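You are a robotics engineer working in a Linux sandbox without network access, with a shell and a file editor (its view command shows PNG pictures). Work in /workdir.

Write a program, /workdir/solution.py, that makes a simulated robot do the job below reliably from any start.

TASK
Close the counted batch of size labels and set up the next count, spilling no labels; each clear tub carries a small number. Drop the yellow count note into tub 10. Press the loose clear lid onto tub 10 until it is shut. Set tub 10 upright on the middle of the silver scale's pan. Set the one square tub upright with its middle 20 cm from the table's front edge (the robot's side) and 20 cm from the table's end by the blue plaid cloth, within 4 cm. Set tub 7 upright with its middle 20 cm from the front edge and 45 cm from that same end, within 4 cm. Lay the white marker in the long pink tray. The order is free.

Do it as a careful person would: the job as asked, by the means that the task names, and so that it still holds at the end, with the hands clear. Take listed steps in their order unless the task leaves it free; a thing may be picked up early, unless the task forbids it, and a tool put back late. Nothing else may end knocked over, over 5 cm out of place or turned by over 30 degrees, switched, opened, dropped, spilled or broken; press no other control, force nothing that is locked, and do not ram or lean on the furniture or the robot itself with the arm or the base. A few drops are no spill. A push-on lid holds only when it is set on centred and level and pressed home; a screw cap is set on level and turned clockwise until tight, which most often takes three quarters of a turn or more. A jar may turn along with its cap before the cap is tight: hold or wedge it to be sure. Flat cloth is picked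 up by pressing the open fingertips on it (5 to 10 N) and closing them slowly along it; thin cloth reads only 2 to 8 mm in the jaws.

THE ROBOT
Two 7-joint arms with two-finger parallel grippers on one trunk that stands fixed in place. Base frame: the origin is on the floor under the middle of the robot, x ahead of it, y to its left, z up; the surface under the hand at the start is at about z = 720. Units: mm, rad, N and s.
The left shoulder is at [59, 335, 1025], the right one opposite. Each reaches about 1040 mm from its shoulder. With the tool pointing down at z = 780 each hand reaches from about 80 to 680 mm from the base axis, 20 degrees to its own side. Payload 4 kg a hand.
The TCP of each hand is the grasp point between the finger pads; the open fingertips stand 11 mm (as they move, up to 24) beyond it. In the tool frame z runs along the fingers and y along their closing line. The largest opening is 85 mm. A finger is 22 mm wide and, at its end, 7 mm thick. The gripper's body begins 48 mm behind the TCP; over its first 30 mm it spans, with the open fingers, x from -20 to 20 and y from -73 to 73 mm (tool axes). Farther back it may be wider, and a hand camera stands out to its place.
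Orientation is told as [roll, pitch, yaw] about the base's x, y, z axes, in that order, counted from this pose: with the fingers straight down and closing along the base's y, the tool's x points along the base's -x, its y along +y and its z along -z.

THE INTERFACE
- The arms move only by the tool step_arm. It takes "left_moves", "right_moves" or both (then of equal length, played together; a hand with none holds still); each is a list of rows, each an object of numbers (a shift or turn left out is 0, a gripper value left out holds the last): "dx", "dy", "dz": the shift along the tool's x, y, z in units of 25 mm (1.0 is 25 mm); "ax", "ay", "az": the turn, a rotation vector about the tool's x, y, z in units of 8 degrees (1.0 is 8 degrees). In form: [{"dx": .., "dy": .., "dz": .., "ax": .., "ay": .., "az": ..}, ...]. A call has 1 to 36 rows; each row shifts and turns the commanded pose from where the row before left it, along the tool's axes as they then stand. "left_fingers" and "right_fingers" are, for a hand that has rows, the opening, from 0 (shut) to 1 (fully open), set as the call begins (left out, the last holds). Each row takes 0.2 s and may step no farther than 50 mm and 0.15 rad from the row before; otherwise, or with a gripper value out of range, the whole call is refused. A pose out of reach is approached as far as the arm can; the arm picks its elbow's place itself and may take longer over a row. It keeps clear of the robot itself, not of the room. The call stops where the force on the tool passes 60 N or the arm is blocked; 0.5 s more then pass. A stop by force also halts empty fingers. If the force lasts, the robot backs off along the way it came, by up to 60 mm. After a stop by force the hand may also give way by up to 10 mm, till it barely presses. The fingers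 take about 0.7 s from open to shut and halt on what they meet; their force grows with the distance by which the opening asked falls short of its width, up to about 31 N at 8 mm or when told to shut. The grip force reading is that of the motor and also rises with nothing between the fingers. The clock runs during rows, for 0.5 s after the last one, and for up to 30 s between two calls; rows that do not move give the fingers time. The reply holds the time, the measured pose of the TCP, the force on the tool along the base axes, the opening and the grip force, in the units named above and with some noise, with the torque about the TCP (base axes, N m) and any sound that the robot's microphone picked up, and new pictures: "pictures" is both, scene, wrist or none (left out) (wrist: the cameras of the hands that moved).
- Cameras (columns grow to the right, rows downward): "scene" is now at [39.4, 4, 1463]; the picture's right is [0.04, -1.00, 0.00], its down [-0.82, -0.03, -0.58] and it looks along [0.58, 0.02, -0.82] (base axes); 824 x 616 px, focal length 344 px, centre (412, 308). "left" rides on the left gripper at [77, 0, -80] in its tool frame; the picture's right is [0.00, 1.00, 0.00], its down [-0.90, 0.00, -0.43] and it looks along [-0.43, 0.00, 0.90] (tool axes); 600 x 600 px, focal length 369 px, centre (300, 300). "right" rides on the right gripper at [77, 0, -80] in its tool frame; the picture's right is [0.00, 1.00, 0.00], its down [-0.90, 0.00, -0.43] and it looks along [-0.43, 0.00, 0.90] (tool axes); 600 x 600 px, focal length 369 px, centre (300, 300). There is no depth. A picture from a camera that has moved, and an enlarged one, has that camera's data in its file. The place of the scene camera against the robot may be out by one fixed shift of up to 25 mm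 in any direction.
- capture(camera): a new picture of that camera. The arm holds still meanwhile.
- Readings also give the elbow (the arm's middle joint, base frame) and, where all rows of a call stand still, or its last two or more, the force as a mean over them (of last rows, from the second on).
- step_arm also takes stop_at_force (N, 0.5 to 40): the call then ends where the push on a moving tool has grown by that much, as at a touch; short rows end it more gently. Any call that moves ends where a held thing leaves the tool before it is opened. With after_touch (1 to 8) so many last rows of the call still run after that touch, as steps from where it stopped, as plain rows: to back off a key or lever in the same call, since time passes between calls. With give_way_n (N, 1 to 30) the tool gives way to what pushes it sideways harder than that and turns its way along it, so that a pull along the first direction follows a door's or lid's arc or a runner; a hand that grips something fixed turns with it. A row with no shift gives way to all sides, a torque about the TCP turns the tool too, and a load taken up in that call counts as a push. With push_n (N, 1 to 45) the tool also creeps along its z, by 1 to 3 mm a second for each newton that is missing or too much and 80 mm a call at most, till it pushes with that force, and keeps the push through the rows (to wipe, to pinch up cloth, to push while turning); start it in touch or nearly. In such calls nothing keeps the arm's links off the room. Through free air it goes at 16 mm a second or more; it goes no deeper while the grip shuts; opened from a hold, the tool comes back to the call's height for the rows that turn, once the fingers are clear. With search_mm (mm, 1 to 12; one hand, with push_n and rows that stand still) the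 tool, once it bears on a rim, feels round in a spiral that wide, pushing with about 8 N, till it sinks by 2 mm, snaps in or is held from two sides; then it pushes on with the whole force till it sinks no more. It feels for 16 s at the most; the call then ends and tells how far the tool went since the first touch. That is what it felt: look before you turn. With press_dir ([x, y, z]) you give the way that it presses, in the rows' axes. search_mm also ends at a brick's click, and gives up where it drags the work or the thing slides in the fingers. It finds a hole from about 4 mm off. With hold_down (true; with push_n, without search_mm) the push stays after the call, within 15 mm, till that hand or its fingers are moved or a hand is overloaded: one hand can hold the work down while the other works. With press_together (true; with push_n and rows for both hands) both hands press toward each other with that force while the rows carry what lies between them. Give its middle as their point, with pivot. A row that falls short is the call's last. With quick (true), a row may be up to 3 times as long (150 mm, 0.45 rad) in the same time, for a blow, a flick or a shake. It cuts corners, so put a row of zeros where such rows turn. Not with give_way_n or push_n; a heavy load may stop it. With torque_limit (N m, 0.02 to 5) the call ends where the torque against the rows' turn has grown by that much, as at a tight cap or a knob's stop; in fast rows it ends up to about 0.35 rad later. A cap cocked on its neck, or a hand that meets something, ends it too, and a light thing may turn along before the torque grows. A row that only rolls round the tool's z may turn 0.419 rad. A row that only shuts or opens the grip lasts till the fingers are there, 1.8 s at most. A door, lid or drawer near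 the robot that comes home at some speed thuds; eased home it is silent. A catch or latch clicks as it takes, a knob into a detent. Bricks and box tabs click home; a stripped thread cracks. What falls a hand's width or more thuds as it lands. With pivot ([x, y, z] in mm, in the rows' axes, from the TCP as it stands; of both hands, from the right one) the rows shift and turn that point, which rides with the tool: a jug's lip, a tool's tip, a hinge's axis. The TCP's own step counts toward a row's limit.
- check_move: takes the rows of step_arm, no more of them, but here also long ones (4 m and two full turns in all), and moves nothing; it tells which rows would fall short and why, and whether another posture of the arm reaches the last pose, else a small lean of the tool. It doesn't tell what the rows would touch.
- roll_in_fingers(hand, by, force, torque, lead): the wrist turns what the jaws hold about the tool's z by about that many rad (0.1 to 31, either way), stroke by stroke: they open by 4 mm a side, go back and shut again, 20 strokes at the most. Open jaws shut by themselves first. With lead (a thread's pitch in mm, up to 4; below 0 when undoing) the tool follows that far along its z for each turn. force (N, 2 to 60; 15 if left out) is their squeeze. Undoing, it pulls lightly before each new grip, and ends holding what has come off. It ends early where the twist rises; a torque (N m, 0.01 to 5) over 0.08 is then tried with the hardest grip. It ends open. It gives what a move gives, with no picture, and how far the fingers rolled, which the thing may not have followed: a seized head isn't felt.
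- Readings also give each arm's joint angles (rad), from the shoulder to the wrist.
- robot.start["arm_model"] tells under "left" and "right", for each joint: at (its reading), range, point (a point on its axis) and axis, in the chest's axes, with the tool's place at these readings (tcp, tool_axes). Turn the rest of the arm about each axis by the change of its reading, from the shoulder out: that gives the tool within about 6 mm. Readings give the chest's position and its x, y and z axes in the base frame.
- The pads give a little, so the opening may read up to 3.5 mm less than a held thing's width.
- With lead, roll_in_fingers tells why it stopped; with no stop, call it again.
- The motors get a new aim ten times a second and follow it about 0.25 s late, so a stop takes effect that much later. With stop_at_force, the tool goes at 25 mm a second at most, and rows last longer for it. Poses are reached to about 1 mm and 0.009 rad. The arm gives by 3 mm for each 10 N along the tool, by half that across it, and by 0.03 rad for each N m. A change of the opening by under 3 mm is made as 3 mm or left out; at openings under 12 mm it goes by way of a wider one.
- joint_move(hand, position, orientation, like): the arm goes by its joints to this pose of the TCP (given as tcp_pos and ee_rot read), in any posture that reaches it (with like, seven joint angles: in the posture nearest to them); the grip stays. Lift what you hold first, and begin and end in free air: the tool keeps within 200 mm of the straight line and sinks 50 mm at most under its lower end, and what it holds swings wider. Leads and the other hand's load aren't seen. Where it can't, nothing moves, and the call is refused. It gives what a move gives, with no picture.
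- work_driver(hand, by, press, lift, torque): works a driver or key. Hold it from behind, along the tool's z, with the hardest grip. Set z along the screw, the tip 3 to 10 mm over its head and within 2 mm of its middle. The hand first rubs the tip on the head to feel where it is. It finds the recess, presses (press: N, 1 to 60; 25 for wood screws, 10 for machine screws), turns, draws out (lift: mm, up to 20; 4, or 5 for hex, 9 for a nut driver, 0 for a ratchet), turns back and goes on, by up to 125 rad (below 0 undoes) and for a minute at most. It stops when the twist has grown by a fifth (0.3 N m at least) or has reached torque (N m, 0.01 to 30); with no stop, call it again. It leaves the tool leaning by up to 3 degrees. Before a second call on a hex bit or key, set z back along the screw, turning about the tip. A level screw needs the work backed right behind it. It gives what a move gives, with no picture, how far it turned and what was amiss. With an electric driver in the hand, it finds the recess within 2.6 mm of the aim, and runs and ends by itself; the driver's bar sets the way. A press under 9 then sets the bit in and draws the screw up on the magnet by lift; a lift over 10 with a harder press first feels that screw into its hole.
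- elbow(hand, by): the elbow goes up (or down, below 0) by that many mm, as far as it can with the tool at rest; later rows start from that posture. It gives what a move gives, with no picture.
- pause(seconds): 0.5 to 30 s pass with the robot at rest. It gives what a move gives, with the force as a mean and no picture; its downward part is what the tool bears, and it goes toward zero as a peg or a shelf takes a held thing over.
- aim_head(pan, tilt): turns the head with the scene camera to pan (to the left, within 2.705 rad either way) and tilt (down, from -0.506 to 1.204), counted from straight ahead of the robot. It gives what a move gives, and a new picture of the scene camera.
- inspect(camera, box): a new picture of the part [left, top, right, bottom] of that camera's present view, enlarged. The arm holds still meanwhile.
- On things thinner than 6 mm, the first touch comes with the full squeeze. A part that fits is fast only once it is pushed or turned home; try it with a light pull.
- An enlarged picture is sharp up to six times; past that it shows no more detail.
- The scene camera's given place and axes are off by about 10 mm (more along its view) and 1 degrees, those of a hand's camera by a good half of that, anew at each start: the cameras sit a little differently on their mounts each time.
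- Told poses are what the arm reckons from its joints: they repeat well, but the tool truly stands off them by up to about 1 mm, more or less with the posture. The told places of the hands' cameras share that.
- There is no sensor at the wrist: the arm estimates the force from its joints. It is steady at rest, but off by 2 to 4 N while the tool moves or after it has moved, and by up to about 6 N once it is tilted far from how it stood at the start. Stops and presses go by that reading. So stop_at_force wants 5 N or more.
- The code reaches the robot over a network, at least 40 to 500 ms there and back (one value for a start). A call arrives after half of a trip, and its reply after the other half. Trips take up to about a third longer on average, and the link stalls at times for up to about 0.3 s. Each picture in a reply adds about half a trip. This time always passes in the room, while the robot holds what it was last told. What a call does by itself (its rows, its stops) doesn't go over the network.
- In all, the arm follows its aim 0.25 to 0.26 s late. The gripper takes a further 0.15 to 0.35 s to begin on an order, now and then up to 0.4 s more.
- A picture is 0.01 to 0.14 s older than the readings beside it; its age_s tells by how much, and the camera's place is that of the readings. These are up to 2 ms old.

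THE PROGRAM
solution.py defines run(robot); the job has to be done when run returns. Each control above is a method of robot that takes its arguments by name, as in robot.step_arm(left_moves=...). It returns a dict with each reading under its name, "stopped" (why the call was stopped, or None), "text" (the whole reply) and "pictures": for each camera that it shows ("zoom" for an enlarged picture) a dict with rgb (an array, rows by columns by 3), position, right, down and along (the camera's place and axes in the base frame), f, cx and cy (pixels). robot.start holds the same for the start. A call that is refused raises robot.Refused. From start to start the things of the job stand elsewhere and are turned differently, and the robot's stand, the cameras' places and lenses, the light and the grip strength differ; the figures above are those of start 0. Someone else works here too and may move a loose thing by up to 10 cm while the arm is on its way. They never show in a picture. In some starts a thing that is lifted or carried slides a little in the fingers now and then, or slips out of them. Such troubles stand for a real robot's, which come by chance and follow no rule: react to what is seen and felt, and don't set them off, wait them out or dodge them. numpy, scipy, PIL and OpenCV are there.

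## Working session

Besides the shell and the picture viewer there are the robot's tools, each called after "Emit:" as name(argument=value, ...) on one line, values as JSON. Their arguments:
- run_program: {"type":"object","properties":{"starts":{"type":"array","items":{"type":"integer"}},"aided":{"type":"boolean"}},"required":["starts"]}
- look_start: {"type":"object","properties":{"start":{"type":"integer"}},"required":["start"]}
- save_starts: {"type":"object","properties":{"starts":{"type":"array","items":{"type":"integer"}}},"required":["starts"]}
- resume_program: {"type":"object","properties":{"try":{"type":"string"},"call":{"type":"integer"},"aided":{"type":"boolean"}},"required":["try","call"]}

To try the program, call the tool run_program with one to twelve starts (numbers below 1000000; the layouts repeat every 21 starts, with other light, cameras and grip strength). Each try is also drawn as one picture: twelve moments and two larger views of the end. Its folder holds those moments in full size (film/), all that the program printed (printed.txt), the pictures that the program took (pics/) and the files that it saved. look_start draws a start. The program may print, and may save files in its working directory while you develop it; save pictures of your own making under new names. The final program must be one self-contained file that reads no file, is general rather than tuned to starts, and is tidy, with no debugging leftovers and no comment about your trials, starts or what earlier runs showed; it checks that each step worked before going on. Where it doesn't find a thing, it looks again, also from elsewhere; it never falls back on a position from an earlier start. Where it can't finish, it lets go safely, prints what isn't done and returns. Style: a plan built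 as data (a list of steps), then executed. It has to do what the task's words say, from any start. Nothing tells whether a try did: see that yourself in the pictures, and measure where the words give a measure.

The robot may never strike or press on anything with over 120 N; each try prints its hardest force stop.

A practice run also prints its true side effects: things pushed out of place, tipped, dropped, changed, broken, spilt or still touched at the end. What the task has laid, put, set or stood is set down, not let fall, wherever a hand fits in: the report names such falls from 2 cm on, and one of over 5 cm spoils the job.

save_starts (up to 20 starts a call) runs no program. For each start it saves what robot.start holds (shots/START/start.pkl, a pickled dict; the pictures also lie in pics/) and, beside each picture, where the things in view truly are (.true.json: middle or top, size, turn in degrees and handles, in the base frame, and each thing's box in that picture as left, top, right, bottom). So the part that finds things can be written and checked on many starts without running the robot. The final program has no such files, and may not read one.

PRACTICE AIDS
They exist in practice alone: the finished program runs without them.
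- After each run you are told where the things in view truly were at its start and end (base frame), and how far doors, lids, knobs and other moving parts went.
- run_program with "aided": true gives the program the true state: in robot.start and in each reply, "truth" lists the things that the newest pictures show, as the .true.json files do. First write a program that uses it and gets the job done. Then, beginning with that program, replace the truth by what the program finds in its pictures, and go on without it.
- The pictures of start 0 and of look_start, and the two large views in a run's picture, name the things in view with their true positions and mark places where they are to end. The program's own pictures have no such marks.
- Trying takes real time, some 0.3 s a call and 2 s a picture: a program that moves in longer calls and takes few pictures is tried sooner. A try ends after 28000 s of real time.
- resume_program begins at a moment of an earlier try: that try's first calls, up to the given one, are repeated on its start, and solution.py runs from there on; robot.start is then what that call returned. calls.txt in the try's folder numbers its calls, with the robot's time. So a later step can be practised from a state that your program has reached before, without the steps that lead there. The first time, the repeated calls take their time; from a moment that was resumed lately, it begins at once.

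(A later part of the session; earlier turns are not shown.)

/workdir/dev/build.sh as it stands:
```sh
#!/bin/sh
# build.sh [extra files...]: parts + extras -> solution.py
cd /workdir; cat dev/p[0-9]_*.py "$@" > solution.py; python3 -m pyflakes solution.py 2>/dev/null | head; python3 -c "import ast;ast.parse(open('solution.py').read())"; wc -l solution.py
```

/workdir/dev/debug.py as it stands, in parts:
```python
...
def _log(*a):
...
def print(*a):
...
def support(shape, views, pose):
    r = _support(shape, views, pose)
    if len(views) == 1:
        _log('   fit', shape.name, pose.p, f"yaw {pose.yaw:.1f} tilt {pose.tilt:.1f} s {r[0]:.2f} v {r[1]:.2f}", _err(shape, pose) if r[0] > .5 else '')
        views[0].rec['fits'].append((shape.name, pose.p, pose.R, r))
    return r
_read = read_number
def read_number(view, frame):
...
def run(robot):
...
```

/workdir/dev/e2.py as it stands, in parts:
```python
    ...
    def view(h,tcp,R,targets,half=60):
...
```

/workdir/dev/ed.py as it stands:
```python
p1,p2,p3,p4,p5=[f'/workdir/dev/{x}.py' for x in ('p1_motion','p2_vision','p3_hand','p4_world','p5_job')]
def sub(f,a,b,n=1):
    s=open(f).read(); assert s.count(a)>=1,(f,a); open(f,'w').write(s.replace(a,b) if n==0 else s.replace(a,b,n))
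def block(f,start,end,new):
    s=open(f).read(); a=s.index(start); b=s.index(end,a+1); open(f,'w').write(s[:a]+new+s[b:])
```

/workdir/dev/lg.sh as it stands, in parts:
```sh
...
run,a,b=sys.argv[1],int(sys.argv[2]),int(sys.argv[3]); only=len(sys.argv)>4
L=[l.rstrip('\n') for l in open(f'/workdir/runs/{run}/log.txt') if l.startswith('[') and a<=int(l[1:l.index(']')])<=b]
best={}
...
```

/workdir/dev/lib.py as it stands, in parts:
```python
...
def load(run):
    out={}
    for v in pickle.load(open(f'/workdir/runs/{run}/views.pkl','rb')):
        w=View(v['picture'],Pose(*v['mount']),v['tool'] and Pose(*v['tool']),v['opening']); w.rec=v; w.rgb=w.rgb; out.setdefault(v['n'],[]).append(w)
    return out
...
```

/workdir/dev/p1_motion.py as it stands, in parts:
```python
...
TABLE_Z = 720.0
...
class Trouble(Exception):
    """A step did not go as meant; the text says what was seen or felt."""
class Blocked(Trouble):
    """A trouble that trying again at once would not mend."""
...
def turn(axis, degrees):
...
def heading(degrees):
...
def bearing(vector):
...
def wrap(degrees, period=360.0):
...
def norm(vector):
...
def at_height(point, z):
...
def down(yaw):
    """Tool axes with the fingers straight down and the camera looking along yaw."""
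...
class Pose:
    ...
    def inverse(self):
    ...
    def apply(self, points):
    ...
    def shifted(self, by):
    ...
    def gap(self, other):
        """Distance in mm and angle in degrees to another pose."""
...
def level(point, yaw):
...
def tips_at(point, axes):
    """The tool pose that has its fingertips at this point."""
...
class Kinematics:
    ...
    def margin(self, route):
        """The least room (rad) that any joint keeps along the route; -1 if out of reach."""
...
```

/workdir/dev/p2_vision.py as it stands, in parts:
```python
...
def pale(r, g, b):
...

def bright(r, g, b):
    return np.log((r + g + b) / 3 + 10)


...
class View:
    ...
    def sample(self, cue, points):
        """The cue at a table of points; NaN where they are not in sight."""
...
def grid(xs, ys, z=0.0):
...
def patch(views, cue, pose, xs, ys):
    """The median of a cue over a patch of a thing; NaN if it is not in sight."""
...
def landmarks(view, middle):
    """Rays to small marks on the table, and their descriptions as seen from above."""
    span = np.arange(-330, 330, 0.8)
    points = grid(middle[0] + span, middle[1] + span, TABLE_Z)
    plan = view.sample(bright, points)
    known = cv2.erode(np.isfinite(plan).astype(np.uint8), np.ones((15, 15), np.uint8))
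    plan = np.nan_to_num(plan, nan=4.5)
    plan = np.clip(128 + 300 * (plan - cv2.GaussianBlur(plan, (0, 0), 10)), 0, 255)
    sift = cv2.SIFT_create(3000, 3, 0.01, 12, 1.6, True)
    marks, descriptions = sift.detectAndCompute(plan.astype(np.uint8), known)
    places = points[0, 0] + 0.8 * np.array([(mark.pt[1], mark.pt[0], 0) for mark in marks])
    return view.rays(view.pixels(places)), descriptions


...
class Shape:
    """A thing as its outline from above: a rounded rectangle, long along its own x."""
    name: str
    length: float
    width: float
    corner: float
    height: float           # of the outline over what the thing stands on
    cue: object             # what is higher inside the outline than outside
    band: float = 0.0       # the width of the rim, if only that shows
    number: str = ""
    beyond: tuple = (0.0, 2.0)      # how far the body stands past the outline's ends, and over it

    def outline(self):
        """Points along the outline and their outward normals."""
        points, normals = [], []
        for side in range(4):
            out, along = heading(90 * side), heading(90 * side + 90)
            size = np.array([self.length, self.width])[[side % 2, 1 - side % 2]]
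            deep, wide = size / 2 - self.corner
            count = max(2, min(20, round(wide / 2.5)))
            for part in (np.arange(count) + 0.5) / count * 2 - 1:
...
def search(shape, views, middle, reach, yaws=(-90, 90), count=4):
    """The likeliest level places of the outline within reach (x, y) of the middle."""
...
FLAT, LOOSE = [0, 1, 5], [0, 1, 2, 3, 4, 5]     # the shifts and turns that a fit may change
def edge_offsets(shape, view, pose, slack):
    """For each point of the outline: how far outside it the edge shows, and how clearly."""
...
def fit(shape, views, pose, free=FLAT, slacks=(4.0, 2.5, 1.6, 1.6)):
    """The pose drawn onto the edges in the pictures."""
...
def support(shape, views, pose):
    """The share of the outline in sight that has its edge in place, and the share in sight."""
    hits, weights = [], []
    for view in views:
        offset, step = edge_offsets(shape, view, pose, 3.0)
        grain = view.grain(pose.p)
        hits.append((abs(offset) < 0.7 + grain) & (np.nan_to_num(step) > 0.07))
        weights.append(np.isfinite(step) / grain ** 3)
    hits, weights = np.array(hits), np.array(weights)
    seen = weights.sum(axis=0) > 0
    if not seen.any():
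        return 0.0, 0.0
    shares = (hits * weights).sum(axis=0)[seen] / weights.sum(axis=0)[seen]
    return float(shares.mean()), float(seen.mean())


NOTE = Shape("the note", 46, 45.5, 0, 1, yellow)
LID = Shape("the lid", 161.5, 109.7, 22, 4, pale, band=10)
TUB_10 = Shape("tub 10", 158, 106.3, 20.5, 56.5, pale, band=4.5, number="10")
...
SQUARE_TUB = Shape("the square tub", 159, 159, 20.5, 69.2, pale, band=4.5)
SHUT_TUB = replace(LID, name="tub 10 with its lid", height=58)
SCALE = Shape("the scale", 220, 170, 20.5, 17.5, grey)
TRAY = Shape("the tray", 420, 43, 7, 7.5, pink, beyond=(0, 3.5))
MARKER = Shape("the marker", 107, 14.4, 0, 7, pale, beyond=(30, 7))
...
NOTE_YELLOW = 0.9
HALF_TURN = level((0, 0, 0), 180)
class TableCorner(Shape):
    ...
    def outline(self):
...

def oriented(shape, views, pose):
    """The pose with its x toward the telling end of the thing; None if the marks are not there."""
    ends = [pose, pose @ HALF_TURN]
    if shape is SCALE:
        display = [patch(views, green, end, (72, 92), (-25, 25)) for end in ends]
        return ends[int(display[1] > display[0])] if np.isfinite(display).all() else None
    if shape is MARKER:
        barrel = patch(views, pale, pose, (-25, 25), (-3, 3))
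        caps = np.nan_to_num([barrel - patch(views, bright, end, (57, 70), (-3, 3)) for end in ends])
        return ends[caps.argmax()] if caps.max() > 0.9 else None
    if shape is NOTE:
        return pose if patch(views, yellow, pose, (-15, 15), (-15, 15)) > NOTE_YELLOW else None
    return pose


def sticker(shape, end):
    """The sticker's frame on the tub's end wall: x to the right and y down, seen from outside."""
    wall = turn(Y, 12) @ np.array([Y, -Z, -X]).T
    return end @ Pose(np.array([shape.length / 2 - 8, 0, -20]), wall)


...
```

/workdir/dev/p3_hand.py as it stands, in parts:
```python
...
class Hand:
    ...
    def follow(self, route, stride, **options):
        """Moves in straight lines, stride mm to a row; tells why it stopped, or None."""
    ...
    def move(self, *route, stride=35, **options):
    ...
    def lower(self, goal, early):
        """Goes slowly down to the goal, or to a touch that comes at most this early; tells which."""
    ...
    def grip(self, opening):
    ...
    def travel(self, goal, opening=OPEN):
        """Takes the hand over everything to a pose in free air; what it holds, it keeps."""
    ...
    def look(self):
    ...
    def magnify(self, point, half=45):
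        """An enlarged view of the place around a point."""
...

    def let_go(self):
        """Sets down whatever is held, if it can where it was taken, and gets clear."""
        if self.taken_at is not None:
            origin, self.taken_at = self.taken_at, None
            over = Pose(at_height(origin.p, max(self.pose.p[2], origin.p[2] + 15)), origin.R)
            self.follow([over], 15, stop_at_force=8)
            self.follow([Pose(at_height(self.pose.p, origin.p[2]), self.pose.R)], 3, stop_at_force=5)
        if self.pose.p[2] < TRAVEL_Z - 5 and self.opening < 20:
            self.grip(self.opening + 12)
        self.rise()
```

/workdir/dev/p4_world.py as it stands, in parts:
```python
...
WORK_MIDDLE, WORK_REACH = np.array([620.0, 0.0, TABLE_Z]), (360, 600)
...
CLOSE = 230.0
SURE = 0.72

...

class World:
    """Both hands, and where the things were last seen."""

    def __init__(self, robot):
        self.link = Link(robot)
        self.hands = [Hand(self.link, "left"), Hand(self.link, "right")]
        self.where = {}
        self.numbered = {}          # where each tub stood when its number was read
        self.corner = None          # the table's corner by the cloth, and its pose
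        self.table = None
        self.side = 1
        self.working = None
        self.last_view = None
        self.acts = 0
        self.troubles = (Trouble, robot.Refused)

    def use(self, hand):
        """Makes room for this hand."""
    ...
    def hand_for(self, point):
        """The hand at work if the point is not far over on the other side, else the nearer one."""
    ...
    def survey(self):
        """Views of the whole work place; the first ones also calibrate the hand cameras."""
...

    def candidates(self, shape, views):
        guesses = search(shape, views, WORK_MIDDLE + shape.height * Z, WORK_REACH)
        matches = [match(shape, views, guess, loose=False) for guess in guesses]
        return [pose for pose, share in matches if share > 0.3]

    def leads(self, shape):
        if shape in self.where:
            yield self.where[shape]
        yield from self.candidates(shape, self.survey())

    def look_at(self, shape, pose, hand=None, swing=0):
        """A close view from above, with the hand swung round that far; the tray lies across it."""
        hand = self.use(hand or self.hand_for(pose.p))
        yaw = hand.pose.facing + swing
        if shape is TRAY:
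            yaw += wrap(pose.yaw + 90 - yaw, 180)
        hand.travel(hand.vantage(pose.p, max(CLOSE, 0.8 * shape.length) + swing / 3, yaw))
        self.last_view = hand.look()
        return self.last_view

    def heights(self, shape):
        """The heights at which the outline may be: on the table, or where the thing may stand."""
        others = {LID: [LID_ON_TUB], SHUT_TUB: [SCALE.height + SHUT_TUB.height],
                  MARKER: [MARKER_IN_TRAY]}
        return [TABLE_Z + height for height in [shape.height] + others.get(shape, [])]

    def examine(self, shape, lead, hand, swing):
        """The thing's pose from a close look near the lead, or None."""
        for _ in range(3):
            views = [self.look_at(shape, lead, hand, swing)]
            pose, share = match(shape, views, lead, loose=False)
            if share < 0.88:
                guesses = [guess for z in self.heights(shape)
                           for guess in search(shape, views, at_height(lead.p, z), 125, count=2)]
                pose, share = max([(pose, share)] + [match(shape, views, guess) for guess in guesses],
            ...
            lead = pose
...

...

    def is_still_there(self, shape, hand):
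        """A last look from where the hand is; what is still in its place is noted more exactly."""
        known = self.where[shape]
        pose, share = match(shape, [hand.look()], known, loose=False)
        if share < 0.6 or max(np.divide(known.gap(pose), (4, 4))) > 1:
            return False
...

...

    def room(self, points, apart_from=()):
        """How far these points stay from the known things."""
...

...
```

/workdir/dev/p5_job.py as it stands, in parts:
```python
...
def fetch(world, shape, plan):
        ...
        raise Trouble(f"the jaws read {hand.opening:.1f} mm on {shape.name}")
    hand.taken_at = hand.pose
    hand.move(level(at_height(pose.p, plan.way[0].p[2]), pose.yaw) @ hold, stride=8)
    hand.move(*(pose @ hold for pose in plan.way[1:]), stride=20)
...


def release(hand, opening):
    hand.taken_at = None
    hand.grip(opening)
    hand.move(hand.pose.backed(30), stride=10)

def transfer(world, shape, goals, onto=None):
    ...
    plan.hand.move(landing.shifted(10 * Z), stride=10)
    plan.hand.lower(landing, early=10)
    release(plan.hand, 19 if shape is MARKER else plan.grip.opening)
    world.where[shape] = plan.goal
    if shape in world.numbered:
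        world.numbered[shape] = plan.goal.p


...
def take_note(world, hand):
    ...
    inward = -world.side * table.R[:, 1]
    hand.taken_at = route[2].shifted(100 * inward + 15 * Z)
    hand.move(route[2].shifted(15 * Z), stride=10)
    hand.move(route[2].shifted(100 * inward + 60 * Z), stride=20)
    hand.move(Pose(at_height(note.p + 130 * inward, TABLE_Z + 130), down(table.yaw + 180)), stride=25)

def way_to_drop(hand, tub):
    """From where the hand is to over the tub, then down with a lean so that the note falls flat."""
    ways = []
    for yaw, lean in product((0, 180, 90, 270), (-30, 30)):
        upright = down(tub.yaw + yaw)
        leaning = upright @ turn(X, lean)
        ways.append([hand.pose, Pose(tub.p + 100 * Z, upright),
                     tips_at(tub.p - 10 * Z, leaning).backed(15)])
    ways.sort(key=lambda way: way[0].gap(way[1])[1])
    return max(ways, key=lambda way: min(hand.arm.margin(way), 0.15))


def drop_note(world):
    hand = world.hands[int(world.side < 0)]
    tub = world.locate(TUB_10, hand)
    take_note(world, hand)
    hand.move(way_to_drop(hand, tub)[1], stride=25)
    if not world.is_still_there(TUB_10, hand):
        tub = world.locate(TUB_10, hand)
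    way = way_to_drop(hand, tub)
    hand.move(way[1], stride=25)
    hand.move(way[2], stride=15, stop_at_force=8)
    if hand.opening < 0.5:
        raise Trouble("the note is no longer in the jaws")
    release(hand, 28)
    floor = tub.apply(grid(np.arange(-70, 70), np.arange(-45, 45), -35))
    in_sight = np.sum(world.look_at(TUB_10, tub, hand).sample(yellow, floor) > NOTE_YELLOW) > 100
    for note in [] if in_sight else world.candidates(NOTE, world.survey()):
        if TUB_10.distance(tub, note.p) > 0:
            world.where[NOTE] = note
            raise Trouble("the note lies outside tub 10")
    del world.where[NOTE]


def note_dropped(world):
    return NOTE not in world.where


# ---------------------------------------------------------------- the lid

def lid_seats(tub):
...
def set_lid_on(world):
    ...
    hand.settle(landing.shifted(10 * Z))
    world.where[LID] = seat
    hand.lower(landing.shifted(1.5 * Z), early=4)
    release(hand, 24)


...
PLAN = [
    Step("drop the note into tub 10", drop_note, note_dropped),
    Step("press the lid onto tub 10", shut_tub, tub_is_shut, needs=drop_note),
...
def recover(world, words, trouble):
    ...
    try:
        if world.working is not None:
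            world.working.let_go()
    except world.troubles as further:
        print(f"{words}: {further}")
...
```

Emit:
resume_program(try="015_start8", call=65, aided=true)

```text
start 8: the program ran to its end; ended at 224 s after 32 calls; force stops 0; side effects: none; picture: runs/020_start8/film.png
truly, at the start (base frame, mm): count note middle [590.0, 310.0, 721.0], its own corners [[561.0, 323.0, 722.0], [576.0, 281.0, 722.0], [619.0, 297.0, 720.0], [604.0, 338.0, 720.0]], 100% lying open; number 10 tub middle [487.0, 70.0, 749.0], turned 99.0 degrees; kitchen scale pan top [538.0, -250.0, 738.0], turned -90.0 degrees; marker pen middle [784.0, 58.0, 727.0], turned -37.0 degrees; pen tray top [675.0, -185.0, 724.0], turned -90.0 degrees; number 7 tub middle [878.0, -34.0, 742.0], turned -101.0 degrees; square number 8 tub middle [800.0, 256.0, 756.0], turned -90.0 degrees; tub lid middle [550.0, -70.0, 723.0], turned -90.0 degrees; kitchen scale middle [520.0, -250.0, 729.0], turned -90.0 degrees; kitchen scale tare button middle [434.0, -305.0, 739.0], slid to -0.0 (shut 0.0, open 2.0); long pink tray middle [675.0, -185.0, 725.0], turned -90.0 degrees; xxxl size label middle [742.0, 232.0, 728.0], its own corners [[749.0, 244.0, 730.0], [736.0, 243.0, 725.0], [735.0, 220.0, 726.0], [748.0, 220.0, 733.0]], 100% lying open; count slip middle [676.0, -3.0, 724.0], its own corners [[665.0, 5.0, 725.0], [670.0, -16.0, 725.0], [688.0, -12.0, 725.0], [683.0, 10.0, 725.0]], 100% lying open; xxxl size label middle [750.0, 264.0, 729.0], its own corners [[759.0, 274.0, 730.0], [745.0, 277.0, 729.0], [741.0, 253.0, 728.0], [754.0, 251.0, 730.0]], 100% lying open; xxxl size label middle [748.0, 293.0, 727.0], its own corners [[753.0, 306.0, 725.0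], [739.0, 304.0, 725.0], [742.0, 280.0, 727.0], [756.0, 282.0, 728.0]], 100% lying open; xxxl size label middle [748.0, 224.0, 729.0], its own corners [[744.0, 237.0, 727.0], [757.0, 235.0, 731.0], [753.0, 211.0, 731.0], [740.0, 213.0, 728.0]], 100% lying open
truly, at the end (base frame, mm): count note middle [501.0, 231.0, 736.0], its own corners [[494.0, 259.0, 750.0], [470.0, 228.0, 729.0], [508.0, 203.0, 724.0], [531.0, 233.0, 746.0]], 99% lying open; number 10 tub middle [488.0, 221.0, 749.0], turned 99.0 degrees; kitchen scale pan top [538.0, -250.0, 738.0], turned -90.0 degrees; marker pen middle [784.0, 58.0, 727.0], turned -37.0 degrees; pen tray top [675.0, -185.0, 724.0], turned -90.0 degrees; number 7 tub middle [878.0, -34.0, 742.0], turned -101.0 degrees; square number 8 tub middle [800.0, 256.0, 756.0], turned -90.0 degrees; tub lid middle [550.0, -70.0, 723.0], turned -90.0 degrees; count slip middle [676.0, -3.0, 724.0], its own corners [[665.0, 5.0, 725.0], [670.0, -16.0, 725.0], [688.0, -12.0, 725.0], [683.0, 10.0, 725.0]], 100% lying open; tape tag middle [733.0, 10.0, 721.0], turned -72.0 degrees; marker cap middle [818.0, 103.0, 728.0], turned -37.0 degrees; kitchen scale tare button middle [434.0, -305.0, 739.0], slid to -0.0 (shut 0.0, open 2.0); long pink tray middle [675.0, -185.0, 725.0], turned -90.0 degrees; kitchen scale middle [520.0, -250.0, 729.0], turned -90.0 degrees; clear plastic bag middle [904.0, 98.0, 752.0]
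truly, parts that move: kitchen scale tare button slides from 0 (shut) to 2 (open) mm: -0 at the start, -0 to -0 on the way, -0 at the end
down [('count not', [489.0, 70.0, 763.0], None), ('number 10', [487.0, 70.0, 749.0], 99.0)]
open [('count not', [496.0, 82.0, 737.0], None), ('number 10', [487.0, 71.0, 749.0], 99.0)]
0 [('count not', [496.0, 81.0, 737.0], None), ('number 10', [487.0, 71.0, 749.0], 99.0)]
1 [('count not', [496.0, 81.0, 737.0], None), ('number 10', [487.0, 71.0, 749.0], 99.0)]
2 [('count not', [496.0, 81.0, 737.0], None), ('number 10', [487.0, 71.0, 749.0], 99.0)]
6.8
up [('count not', [500.0, 82.0, 766.0], None), ('number 10', [488.0, 72.0, 779.0], 99.0)]
0 [('count not', [501.0, 231.0, 736.0], None), ('number 10', [488.0, 221.0, 749.0], 99.0)]
1 [('count not', [501.0, 231.0, 736.0], None), ('number 10', [488.0, 221.0, 749.0], 99.0)]
2 [('count not', [501.0, 231.0, 736.0], None), ('number 10', [488.0, 221.0, 749.0], 99.0)]
```

```bash
cd /workdir && python3 - <<'EOF'
exec(open('/workdir/dev/ed.py').read())
# vision
sub(p2,'''    """Rays to small marks on the table, and their descriptions as seen from above."""''','''    """Rays to small marks in the table's wood, and their descriptions as seen from above."""''')
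sub(p2,'''    known = cv2.erode(np.isfinite(plan).astype(np.uint8), np.ones((15, 15), np.uint8))
''','''    wood = cv2.blur(np.nan_to_num(view.sample(wooden, points)), (5, 5)) > 0.4
    wood = cv2.erode(wood.astype(np.uint8), np.ones((15, 15), np.uint8))
''')
sub(p2,"plan.astype(np.uint8), known)","plan.astype(np.uint8), wood)")
sub(p2,'''def bright(r''','''def pale_without_glare(r, g, b):
    return np.where(np.minimum(np.minimum(r, g), b) > 235, np.nan, pale(r, g, b))


def bright(r''')
sub(p2,'''    number: str = ""
''','''    number: str = ""
    sure: float = 0.68      # the share of the outline that has to show
    blur: float = 0.7       # how far off the outline its edge may show, besides a pixel
''')
sub(p2,"(abs(offset) < 0.7 + grain)","(abs(offset) < shape.blur + grain)")
sub(p2,"edge_offsets(shape, view, pose, 3.0)","edge_offsets(shape, view, pose, shape.blur + 2.3)")
sub(p2,'46, 45.5, 0, 1, yellow)','46, 45.5, 0, 1, yellow, sure=0.55, blur=1.2)')
sub(p2,'name="tub 10 with its lid", height=58)','name="tub 10 with its lid", height=58, cue=pale_without_glare, sure=0.5)')
sub(p2,'220, 170, 20.5, 17.5, grey)','220, 170, 20.5, 18, grey, sure=0.6, blur=2.0)')
block(p2,'def oriented','def sticker','''def has_wide_rim(views, pose):
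    """Whether an even band runs inside the outline, as on the lid and not on an open tub."""
    points, normals = LID.outline()
    across = pose.apply(points[:, None] - np.linspace(2, 9.5, 11)[:, None] * normals[:, None])
    spread = np.concatenate([np.ptp(view.sample(pale, across), axis=1) for view in views])
    return np.sum(spread < 0.28) > np.sum(spread >= 0.28)


def vetted(shape, views, pose):
    """The pose with its x toward the thing's telling end; None if the thing's marks are not there."""
    ends = [pose, pose @ HALF_TURN]
    if shape is SCALE:
        display = [patch(views, green, end, (72, 100), (-25, 25)) for end in ends]
        return ends[int(display[1] > display[0])] if np.isfinite(display).all() else None
    if shape is MARKER:
        barrel = patch(views, pale, pose, (-25, 25), (-3, 3))
        caps = np.nan_to_num([barrel - patch(views, bright, end, (57, 70), (-3, 3)) for end in ends])
        return ends[caps.argmax()] if caps.max() > 0.9 else None
    if shape is NOTE:
        return pose if patch(views, yellow, pose, (-15, 15), (-15, 15)) > NOTE_YELLOW else None
    if shape in (LID, SHUT_TUB):
        return pose if has_wide_rim(views, pose) else None
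    return pose


''')
# world
block(p4,'SURE = 0.72','class World','''STRAYS = 250.0              # a thing once seen close is not sought farther than this from there


def match(shape, views, guess, loose=True):
    """The outline fitted near the guess, and how well the pictures bear it out."""
    pose = fit(shape, views, guess)
    share, seen = support(shape, views, pose)
    if loose and shape.band and share < 0.8:
        free = fit(shape, views, pose, LOOSE, (5.0, 4.0, 3.0, 2.0, 1.6, 1.6))
        free_share, free_seen = support(shape, views, free)
        rise = abs(free.p[2] - guess.p[2])
        if free_share > max(share + 0.15, 0.85) and rise < 25:
            flat = level(at_height(free.p, guess.p[2]), free.yaw)
            pose, share, seen = flat if free.tilt < 5 and rise < 7 else free, free_share, free_seen
    pose = vetted(shape, views, pose)
    return pose, share if pose is not None and seen > 0.4 else 0.0


''')
sub(p4,'''        self.numbered = {}          # where each tub stood when its number was read
''','''        self.seen_close = set()
        self.numbered = {}          # where each tub stood when its number was read
        self.carried = None         # the thing in the working hand, and the tool in its frame
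        self.note_dropped = False
''')
block(p4,'    def candidates','    def heights','''    def candidates(self, shape, views):
        """The places on the table where the thing may be, the likeliest first."""
        guesses = search(shape, views, WORK_MIDDLE + shape.height * Z, WORK_REACH, count=6)
        matches = [match(shape, views, guess, loose=False) for guess in guesses]
        return [pose for pose, share in sorted(matches, key=lambda found: -found[1]) if share > 0.35]

    def leads(self, shape):
        if shape in self.where:
            yield self.where[shape]
        for lead in self.candidates(shape, self.survey()):
            if shape not in self.seen_close or norm(lead.p - self.where[shape].p) < STRAYS:
                yield lead

    def look_at(self, shape, pose, hand=None, aslant=False):
        """A close view, from above or aslant; the tray is to lie across the picture."""
        hand = self.use(hand or self.hand_for(pose.p))
        yaw = hand.pose.facing + 120 * aslant
        if shape is TRAY:
            yaw += wrap(pose.yaw + 90 - yaw, 180)
        distance = max(CLOSE, 0.8 * shape.length) + 40 * aslant
        hand.travel(hand.vantage(pose.p, distance, yaw, turn(X, -20 * aslant * hand.sign) @ -Z))
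        self.last_view = hand.look()
        return self.last_view

''')
block(p4,'    def examine','    def is_still_there','''    def examine(self, shape, lead, hand, aslant):
        """The thing's pose from a close look near the lead, or None."""
        for _ in range(3):
            views = [self.look_at(shape, lead, hand, aslant)]
            pose, share = match(shape, views, lead, loose=False)
            if share < 0.88:
                guesses = [guess for z in self.heights(shape)
                           for guess in search(shape, views, at_height(lead.p, z), 125, count=2)]
                pose, share = max([(pose, share)] + [match(shape, views, guess) for guess in guesses],
                                  key=lambda found: found[1])
            if share < 0.5 or norm(pose.p - lead.p) < 30:
                return pose if share > shape.sure else None
            lead = pose
        return None

    def locate(self, shape, hand=None):
        """Where the thing is now; if need be it is sought from other sides and all over the table."""
        unread = []
        for lead in self.leads(shape):
            pose = self.examine(shape, lead, hand, False) or self.examine(shape, lead, hand, True)
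            number = pose and self.number_on(shape, pose)
            if number == shape.number:
                return self.note_place(shape, pose)
            if pose and not number:
                unread.append(pose)
        if not unread:
            raise Blocked(f"{shape.name} is not to be seen")
        print(f"No number can be read on what looks like {shape.name}.")
        return self.note_place(shape, unread[0])

    def note_place(self, shape, pose):
        self.where[shape] = pose
        self.numbered[shape] = pose.p
        self.seen_close.add(shape)
        return pose

    def number_on(self, shape, pose):
        """The number on a tub's stickers, unless it was read in this place; None if illegible."""
        if not shape.number or (shape in self.numbered and norm(self.numbered[shape] - pose.p) < 40):
            return shape.number
        hand, number = self.working, None
        frames = [sticker(shape, end) for end in (pose, pose @ HALF_TURN)]
        for frame in sorted(frames, key=lambda frame: norm(frame.p - hand.shoulder)):
            ray = (heading(bearing(frame.R[:, 2])) - 1.1 * Z) / math.hypot(1, 1.1)
            try:
                vantage = hand.vantage(frame.p, 290, ray=ray)
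            except Trouble:
                continue
            hand.travel(vantage)
            hand.look()
            number = read_number(hand.magnify(frame.p), frame) or number
            if number == shape.number:
                break
        return number

''')
sub(p4,'''        pose, share = match(shape, [hand.look()], known, loose=False)
        if share < 0.6 or''','''        pose, share = match(shape, [hand.look()], known)
        if share < shape.sure - 0.1 or''')
sub(p4,'''    def room(self''','''    def let_go(self):
        """After a trouble: puts back what is still held, notes where the thing was left, gets clear."""
        hand, carried, self.carried = self.working, self.carried, None
        if hand is None:
            return
        hand.put_back()
        if carried is not None:
            shape, hold = carried
            left = hand.pose @ hold.inverse()
            self.where[shape] = level(at_height(left.p, TABLE_Z + shape.height), left.yaw)
        if hand.opening < 20:
            hand.grip(hand.opening + 12)
        hand.rise()

    def room(self''')
s=open(p3).read(); a=s.index('    def let_go')
open(p3,'w').write(s[:a]+'''    def put_back(self):
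        """Brings what is held down again where it was taken."""
        if self.taken_at is not None:
            origin, self.taken_at = self.taken_at, None
            over = Pose(at_height(origin.p, max(self.pose.p[2], origin.p[2] + 15)), origin.R)
            self.follow([over], 15, stop_at_force=8)
            self.follow([Pose(at_height(self.pose.p, origin.p[2]), self.pose.R)], 3, stop_at_force=5)
''')
# job
sub(p5,'''    hand.taken_at = hand.pose
    hand.move(level(''','''    hand.taken_at, world.carried = hand.pose, (shape, hold)
    hand.move(level(''')
sub(p5,'''def release(hand, opening):
    hand.taken_at = None
''','''def release(world, pose, opening):
    """Opens the fingers and draws them back; the thing is expected in this pose."""
    hand, (shape, _) = world.working, world.carried
    hand.taken_at = world.carried = None
    world.note_place(shape, pose)
''')
sub(p5,'''    plan.hand.lower(landing, early=10)
    release(plan.hand, 19 if shape is MARKER else plan.grip.opening)
    world.where[shape] = plan.goal
    if shape in world.numbered:
        world.numbered[shape] = plan.goal.p
''','''    plan.hand.lower(landing.shifted(1.5 * Z), early=10)
    release(world, plan.goal, 19 if shape is MARKER else plan.grip.opening)
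''')
sub(p5,'''    world.where[LID] = seat
    hand.lower(landing.shifted(1.5 * Z), early=4)
    release(hand, 24)
''','''    hand.lower(landing.shifted(1.5 * Z), early=4)
    release(world, seat, 24)
''')
sub(p5,'''    hand.taken_at = route[2].shifted(100 * inward + 15 * Z)
''','''    hand.taken_at = route[2].shifted(100 * inward + 15 * Z)
    world.carried = (NOTE, note.inverse() @ hand.pose)
''')
block(p5,'def way_to_drop','# ---------------------------------------------------------------- the lid','''def way_to_drop(hand, tub):
    """From where the hand is to over the tub, then down till the note hangs between its walls."""
    ways = [[hand.pose, *(tips_at(tub.p + rise * Z, down(tub.yaw + yaw)) for rise in (76, 0))]
            for yaw in (0, 180, 90, 270)]
    ways.sort(key=lambda way: way[0].gap(way[1])[1])
    return max(ways, key=lambda way: min(hand.arm.margin(way), 0.15))


def drop_note(world):
    hand = world.hands[int(world.side < 0)]
    tub = world.locate(TUB_10, hand)
    take_note(world, hand)
    hand.move(way_to_drop(hand, tub)[1], stride=25)
    if not world.is_still_there(TUB_10, hand):
        tub = world.locate(TUB_10, hand)
    way = way_to_drop(hand, tub)
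    hand.move(way[1], stride=25)
    hand.move(way[2], stride=15, stop_at_force=8)
    if hand.opening < 0.5:
        hand.taken_at = None
        raise Trouble("the note is no longer in the jaws")
    release(world, level(at_height(tub.p, TABLE_Z + NOTE.height), 0), 28)


def note_is_in_tub(world):
    """The note left the fingers over tub 10, and shows in there or else nowhere beside it."""
    tub, note = world.where.get(TUB_10), world.where.get(NOTE)
    if not world.note_dropped and tub and note and TUB_10.distance(tub, note.p) < 0:
        tub = world.locate(TUB_10)
        floor = tub.apply(grid(np.arange(-70, 70), np.arange(-45, 45), -35))
        if np.sum(world.last_view.sample(yellow, floor) > NOTE_YELLOW) < 60:
            for note in world.candidates(NOTE, world.survey()):
                if TUB_10.distance(tub, note.p) > 0 and world.examine(NOTE, note, None, False):
                    world.where[NOTE] = note
                    return False
        world.note_dropped = True
        del world.where[NOTE]
    return world.note_dropped


''')
sub(p5,"drop_note, note_dropped)","drop_note, note_is_in_tub)")
sub(p5,'''        if world.working is not None:
            world.working.let_go()
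''','''        world.let_go()
''')
s=open('dev/debug.py').read()
s=s.replace("_read = read_number","_ls = least_squares\ndef least_squares(f, x, **k):\n    r = _ls(f, x, **k)\n    if k['f_scale'] < 1: _log('inliers', int(np.sum(np.all(abs(f(r.x).reshape(2, -1)) < 1.2, axis=0))), len(f(r.x)) // 2)\n    return r\n_read = read_number")
s=s.replace("if len(views) == 1:","if len(views) == 1 and views[0].rec:")
open('dev/debug.py','w').write(s)
EOF
cat > dev/sm.py <<'EOF'
#!/usr/bin/env python3
# sm.py run...: summary: calibration, moves of things between pictures, lowest shares
import sys,pickle,re,numpy as np,glob,os
for pat in sys.argv[1:]:
  for d in sorted(glob.glob(f'/workdir/runs/{pat}*'),key=os.path.getmtime):
    L=open(d+'/log.txt').read()
    print('##',d.split('/')[-1],'inl',re.findall(r'inliers (\d+)',L),'nums',re.findall(r'number (\w+)',L),'table',re.findall(r'table \[(.*?)\]',L))
    last={}; out=[]
    for v in pickle.load(open(d+'/views.pkl','rb')):
        for k in ('count note','number 10 tub','tub lid','marker pen','number 7 tub','square number 8 tub','kitchen scale','long pink tray'):
            t=v['truth'].get(k)
            if not t: continue
            c=np.array(t['centre'])
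            if k in last and np.linalg.norm(c-last[k][1])>3.5: out.append(f"{k.replace('number ','').replace('count ','')[:6]}@{last[k][0]}-{v['n']}:{(c-last[k][1]).astype(int).tolist()}".replace(', ',','))
            last[k]=(v['n'],c)
    print('   ',' '.join(out))
    best={}
    for m in re.finditer(r'\[(\d+)\] +fit ([^\[]+) \[.* s ([\d.]+) v',L): best[m[2],m[1]]=max(best.get((m[2],m[1]),0),float(m[3]))
    print('    low:',' '.join(f"{k[0].replace('the ','').replace('tub 10 with its lid','shut')}@{k[1]}={s}" for k,s in best.items() if s<.8))
EOF
chmod +x dev/sm.py; dev/build.sh dev/debug.py
```

```text
1492 solution.py
```

Emit:
run_program(starts=[0,4,17], aided=true)

```text
start 0: the program ran to its end; ended at 495 s after 244 calls; force stops 0; side effects: none; picture: runs/021_start0/film.png
truly, at the start (base frame, mm): count note middle [490.0, 260.0, 721.0], its own corners [[461.0, 273.0, 722.0], [476.0, 232.0, 722.0], [519.0, 247.0, 720.0], [504.0, 288.0, 720.0]], 100% lying open; number 10 tub middle [490.0, 40.0, 749.0], turned -90.0 degrees; kitchen scale pan top [438.0, -300.0, 738.0], turned -90.0 degrees; marker pen middle [684.0, 8.0, 727.0], turned -37.0 degrees; pen tray top [575.0, -299.0, 724.0], turned 92.0 degrees; number 7 tub middle [778.0, -84.0, 742.0], turned -101.0 degrees; square number 8 tub middle [700.0, 206.0, 756.0], turned -90.0 degrees; xxxl size label middle [642.0, 182.0, 728.0], its own corners [[648.0, 194.0, 730.0], [636.0, 193.0, 725.0], [635.0, 170.0, 726.0], [648.0, 170.0, 733.0]], 100% lying open; xxxl size label middle [648.0, 174.0, 729.0], its own corners [[644.0, 187.0, 727.0], [657.0, 185.0, 731.0], [653.0, 161.0, 731.0], [640.0, 163.0, 728.0]], 100% lying open; xxxl size label middle [649.0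, 176.0, 728.0], its own corners [[659.0, 167.0, 730.0], [662.0, 181.0, 730.0], [640.0, 185.0, 725.0], [637.0, 172.0, 725.0]], 100% lying open; xxxl size label middle [650.0, 214.0, 729.0], its own corners [[659.0, 224.0, 730.0], [645.0, 227.0, 729.0], [641.0, 203.0, 728.0], [654.0, 201.0, 730.0]], 100% lying open; xxl size label middle [651.0, 198.0, 727.0], its own corners [[653.0, 184.0, 726.0], [640.0, 190.0, 725.0], [649.0, 212.0, 728.0], [662.0, 206.0, 728.0]], 100% lying open; xxxl size label middle [657.0, 208.0, 731.0], its own corners [[649.0, 197.0, 732.0], [643.0, 209.0, 732.0], [665.0, 219.0, 730.0], [671.0, 206.0, 730.0]], 100% lying open; xxxl size label middle [661.0, 207.0, 732.0], its own corners [[648.0, 205.0, 733.0], [657.0, 194.0, 734.0], [675.0, 210.0, 730.0], [665.0, 221.0, 731.0]], 100% lying open; xxxl size label middle [656.0, 165.0, 727.0], its own corners [[665.0, 175.0, 728.0], [652.0, 178.0, 726.0], [647.0, 155.0, 726.0], [660.0, 152.0, 727.0]], 100% lying open; xxxl size label middle [659.0, 199.0, 729.0], its own corners [[661.0, 185.0, 729.0], [649.0, 190.0, 729.0], [657.0, 213.0, 729.0], [670.0, 207.0, 729.0]], 100% lying open
truly, at the end (base frame, mm): count note middle [388.0, -284.0, 763.0], its own corners [[373.0, -266.0, 742.0], [400.0, -257.0, 776.0], [405.0, -302.0, 784.0], [378.0, -311.0, 750.0]], 73% lying open; number 10 tub middle [438.0, -300.0, 767.0], turned -90.0 degrees; kitchen scale pan top [438.0, -300.0, 738.0], turned -90.0 degrees; marker pen middle [575.0, -301.0, 731.0], turned 2.0 degrees; pen tray top [573.0, -299.0, 724.0], turned 92.0 degrees; number 7 tub middle [482.0, 49.0, 742.0], turned -101.0 degrees; square number 8 tub middle [480.0, 299.0, 756.0], turned -90.0 degrees; tub lid middle [438.0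, -300.0, 795.0], turned -90.0 degrees; kitchen scale tare button middle [334.0, -355.0, 739.0], slid to -0.0 (shut 0.0, open 2.0); xxxl size label middle [461.0, 353.0, 729.0], its own corners [[449.0, 360.0, 729.0], [450.0, 346.0, 730.0], [474.0, 347.0, 728.0], [473.0, 361.0, 727.0]], 100% lying open; xxxl size label middle [444.0, 349.0, 728.0], its own corners [[434.0, 358.0, 727.0], [431.0, 344.0, 728.0], [454.0, 339.0, 729.0], [457.0, 353.0, 728.0]], 100% lying open; xxxl size label middle [480.0, 350.0, 730.0], its own corners [[492.0, 358.0, 729.0], [479.0, 363.0, 726.0], [469.0, 342.0, 731.0], [481.0, 337.0, 734.0]], 100% lying open; xxxl size label middle [457.0, 340.0, 730.0], its own corners [[471.0, 339.0, 729.0], [463.0, 327.0, 729.0], [443.0, 340.0, 731.0], [451.0, 352.0, 732.0]], 100% lying open; xxxl size label middle [428.0, 335.0, 727.0], its own corners [[433.0, 348.0, 725.0], [419.0, 346.0, 725.0], [423.0, 322.0, 727.0], [437.0, 325.0, 728.0]], 100% lying open; count slip middle [578.0, -481.0, 724.0], its own corners [[590.0, -489.0, 725.0], [584.0, -468.0, 725.0], [566.0, -473.0, 725.0], [572.0, -494.0, 725.0]], 100% lying open; xxxl size label middle [449.0, 341.0, 726.0], its own corners [[437.0, 348.0, 726.0], [437.0, 334.0, 726.0], [461.0, 334.0, 726.0], [461.0, 348.0, 726.0]], 100% lying open
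truly, parts that move: kitchen scale tare button slides from 0 (shut) to 2 (open) mm: -0 at the start, -0 to -0 on the way, -0 at the end
[244] All steps are done.
calls 244 cpu 25

start 4: the program ran to its end; ended at 648 s after 297 calls; force stops 0; side effects: tub stock tipped; tub stock on the floor; count note on the floor; spilled 4 ml or g; something was spilt; picture: runs/021_start4/film.png
truly, at the start (base frame, mm): count note middle [540.0, 210.0, 721.0], its own corners [[511.0, 223.0, 722.0], [526.0, 182.0, 722.0], [569.0, 197.0, 720.0], [554.0, 238.0, 720.0]], 100% lying open; number 10 tub middle [564.0, 5.0, 749.0], turned 91.0 degrees; kitchen scale pan top [488.0, -350.0, 738.0], turned -90.0 degrees; marker pen middle [734.0, -42.0, 727.0], turned -37.0 degrees; pen tray top [625.0, -285.0, 724.0], turned -90.0 degrees; number 7 tub middle [828.0, -134.0, 742.0], turned -101.0 degrees; square number 8 tub middle [750.0, 156.0, 756.0], turned -90.0 degrees; tub lid middle [500.0, -170.0, 723.0], turned -90.0 degrees; kitchen scale middle [470.0, -350.0, 729.0], turned -90.0 degrees; kitchen scale tare button middle [384.0, -405.0, 739.0], slid to -0.0 (shut 0.0, open 2.0); long pink tray middle [625.0, -285.0, 725.0], turned -90.0 degrees; xxxl size label middle [692.0, 132.0, 728.0], its own corners [[698.0, 144.0, 730.0], [686.0, 143.0, 725.0], [685.0, 120.0, 726.0], [698.0, 120.0, 733.0]], 100% lying open; count slip middle [626.0, -103.0, 724.0], its own corners [[615.0, -95.0, 725.0], [620.0, -116.0, 725.0], [638.0, -112.0, 725.0], [633.0, -90.0, 725.0]], 100% lying open; xxxl size label middle [698.0, 124.0, 729.0], its own corners [[694.0, 137.0, 727.0], [707.0, 135.0, 731.0], [703.0, 111.0, 731.0], [690.0, 113.0, 728.0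]], 100% lying open; xxxl size label middle [700.0, 164.0, 729.0], its own corners [[709.0, 174.0, 730.0], [695.0, 177.0, 729.0], [691.0, 153.0, 728.0], [704.0, 151.0, 730.0]], 100% lying open; xxl size label middle [701.0, 148.0, 727.0], its own corners [[703.0, 134.0, 726.0], [690.0, 140.0, 725.0], [699.0, 162.0, 728.0], [712.0, 156.0, 728.0]], 100% lying open
truly, at the end (base frame, mm): count note middle [366.0, 126.0, 1.0], its own corners [[398.0, 122.0, 0.0], [364.0, 94.0, 0.0], [335.0, 129.0, 0.0], [368.0, 157.0, 0.0]], 100% lying open; number 10 tub middle [303.0, -157.0, 34.0], turned 17.0 degrees; kitchen scale pan top [488.0, -350.0, 738.0], turned -90.0 degrees; marker pen middle [627.0, -287.0, 731.0], turned 1.0 degrees; pen tray top [625.0, -286.0, 724.0], turned -90.0 degrees; number 7 tub middle [828.0, -134.0, 742.0], turned -101.0 degrees; square number 8 tub middle [531.0, 249.0, 756.0], turned -90.0 degrees; kitchen scale tare button middle [384.0, -405.0, 739.0], slid to -0.0 (shut 0.0, open 2.0); kitchen scale middle [470.0, -350.0, 729.0], turned -90.0 degrees; xxxl size label middle [495.0, 299.0, 728.0], its own corners [[485.0, 308.0, 726.0], [482.0, 295.0, 728.0], [505.0, 290.0, 729.0], [509.0, 303.0, 728.0]], 100% lying open; xxxl size label middle [513.0, 303.0, 729.0], its own corners [[501.0, 310.0, 729.0], [501.0, 296.0, 730.0], [525.0, 297.0, 728.0], [524.0, 311.0, 727.0]], 100% lying open; xxxl size label middle [479.0, 286.0, 727.0], its own corners [[484.0, 299.0, 725.0], [470.0, 297.0, 725.0], [474.0, 273.0, 727.0], [488.0, 276.0, 728.0]], 100% lying open; xxxl size label middle [508.0, 290.0, 730.0], its own corners [[522.0, 289.0, 729.0], [514.0, 277.0, 729.0], [494.0, 291.0, 731.0], [502.0, 302.0, 732.0]], 100% lying open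; xxxl size label middle [485.0, 280.0, 730.0], its own corners [[488.0, 267.0, 731.0], [498.0, 276.0, 732.0], [482.0, 294.0, 728.0], [472.0, 284.0, 728.0]], 100% lying open; xxxl size label middle [500.0, 291.0, 726.0], its own corners [[488.0, 298.0, 726.0], [488.0, 284.0, 726.0], [512.0, 284.0, 726.0], [512.0, 298.0, 726.0]], 100% lying open; xxxl size label middle [532.0, 300.0, 730.0], its own corners [[543.0, 308.0, 728.0], [530.0, 313.0, 725.0], [521.0, 291.0, 731.0], [534.0, 287.0, 734.0]], 100% lying open
truly, parts that move: kitchen scale tare button slides from 0 (shut) to 2 (open) mm: -0 at the start, -0 to -0 on the way, -0 at the end
[177] drop the note into tub 10: tub 10 is not to be seen
[237] set tub 7 in its place: the place for tub 7 is taken
[282] drop the note into tub 10: tub 10 is not to be seen
[295] set tub 7 in its place: the place for tub 7 is taken
[297] Not done: drop the note into tub 10.
[297] Not done: press the lid onto tub 10.
[297] Not done: set tub 10 on the scale.
[297] Not done: set tub 7 in its place.
calls 297 cpu 35

start 17: the program ran to its end; ended at 666 s after 342 calls; force stops 0; side effects: none; picture: runs/021_start17/film.png
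truly, at the start (base frame, mm): count note middle [490.0, 310.0, 721.0], its own corners [[461.0, 323.0, 722.0], [476.0, 282.0, 722.0], [519.0, 297.0, 720.0], [504.0, 338.0, 720.0]], 100% lying open; number 10 tub middle [440.0, 94.0, 749.0], turned -5.0 degrees; kitchen scale pan top [438.0, -250.0, 738.0], turned -90.0 degrees; marker pen middle [684.0, 58.0, 727.0], turned -37.0 degrees; pen tray top [576.0, -185.0, 724.0], turned -90.0 degrees; number 7 tub middle [778.0, -34.0, 742.0], turned -101.0 degrees; square number 8 tub middle [699.0, 257.0, 756.0], turned -90.0 degrees; tub lid middle [450.0, -70.0, 723.0], turned -90.0 degrees; kitchen scale middle [420.0, -250.0, 729.0], turned -90.0 degrees; long pink tray middle [576.0, -185.0, 725.0], turned -90.0 degrees; kitchen scale tare button middle [334.0, -305.0, 739.0], slid to -0.0 (shut 0.0, open 2.0); count slip middle [577.0, -3.0, 724.0], its own corners [[565.0, 5.0, 725.0], [570.0, -16.0, 725.0], [588.0, -11.0, 725.0], [583.0, 10.0, 725.0]], 100% lying open; tape tag middle [633.0, 10.0, 721.0], turned -72.0 degrees; xxxl size label middle [642.0, 232.0, 728.0], its own corners [[648.0, 244.0, 730.0], [636.0, 244.0, 725.0], [635.0, 220.0, 726.0], [648.0, 220.0, 733.0]], 100% lying open; filled mailing bag middle [670.0, -363.0, 765.0]; xxxl size label middle [648.0, 224.0, 729.0], its own corners [[644.0, 237.0, 727.0], [657.0, 235.0, 731.0], [653.0, 211.0, 731.0], [640.0, 213.0, 728.0]], 100% lying open
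truly, at the end (base frame, mm): count note middle [441.0, 93.0, 733.0], its own corners [[435.0, 123.0, 740.0], [410.0, 89.0, 728.0], [448.0, 62.0, 727.0], [472.0, 97.0, 739.0]], 100% lying open; number 10 tub middle [440.0, 94.0, 749.0], turned -5.0 degrees; kitchen scale pan top [438.0, -250.0, 738.0], turned -90.0 degrees; marker pen middle [573.0, -190.0, 731.0], turned -1.0 degrees; pen tray top [574.0, -185.0, 724.0], turned -91.0 degrees; number 7 tub middle [778.0, -34.0, 742.0], turned -101.0 degrees; square number 8 tub middle [480.0, 347.0, 756.0], turned -90.0 degrees; xxxl size label middle [443.0, 348.0, 749.0], its own corners [[429.0, 345.0, 750.0], [438.0, 335.0, 751.0], [456.0, 351.0, 748.0], [447.0, 361.0, 749.0]], 100% lying open; xxxl size label middle [482.0, 398.0, 730.0], its own corners [[493.0, 406.0, 728.0], [480.0, 411.0, 725.0], [471.0, 390.0, 731.0], [483.0, 384.0, 734.0]], 100% lying open; xxxl size label middle [468.0, 375.0, 731.0], its own corners [[454.0, 377.0, 731.0], [462.0, 388.0, 731.0], [481.0, 374.0, 730.0], [473.0, 363.0, 730.0]], 100% lying open; xxxl size label middle [522.0, 379.0, 732.0], its own corners [[513.0, 369.0, 734.0], [526.0, 366.0, 731.0], [532.0, 389.0, 731.0], [519.0, 393.0, 733.0]], 100% lying open; xxxl size label middle [489.0, 360.0, 730.0], its own corners [[481.0, 371.0, 729.0], [476.0, 358.0, 727.0], [498.0, 350.0, 731.0], [503.0, 363.0, 731.0]], 100% lying open; xxxl size label middle [448.0, 334.0, 729.0], its own corners [[456.0, 323.0, 728.0], [462.0, 336.0, 728.0], [440.0, 345.0, 731.0], [434.0, 332.0, 730.0]], 100% lying open; xxxl size label middle [422.0, 322.0, 728.0], its own corners [[429.0, 334.0, 729.0], [416.0, 334.0, 725.0], [416.0, 310.0, 726.0], [428.0, 310.0, 731.0]], 100% lying open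; xxxl size label middle [488.0, 337.0, 730.0], its own corners [[480.0, 326.0, 728.0], [475.0, 339.0, 728.0], [497.0, 348.0, 731.0], [502.0, 335.0, 732.0]], 100% lying open; xxxl size label middle [463.0, 325.0, 730.0], its own corners [[463.0, 338.0, 729.0], [475.0, 331.0, 728.0], [463.0, 311.0, 731.0], [451.0, 318.0, 732.0]], 100% lying open
truly, parts that move: kitchen scale tare button slides from 0 (shut) to 2 (open) mm: -0 at the start, -0 to -0 on the way, -0 at the end
[227] set tub 10 on the scale: the scale is not to be seen
[257] set tub 7 in its place: the place for tub 7 is taken
[334] set tub 10 on the scale: the scale is not to be seen
[340] set tub 7 in its place: the place for tub 7 is taken
[342] Not done: set tub 10 on the scale.
[342] Not done: set tub 7 in its place.
calls 342 cpu 34
```

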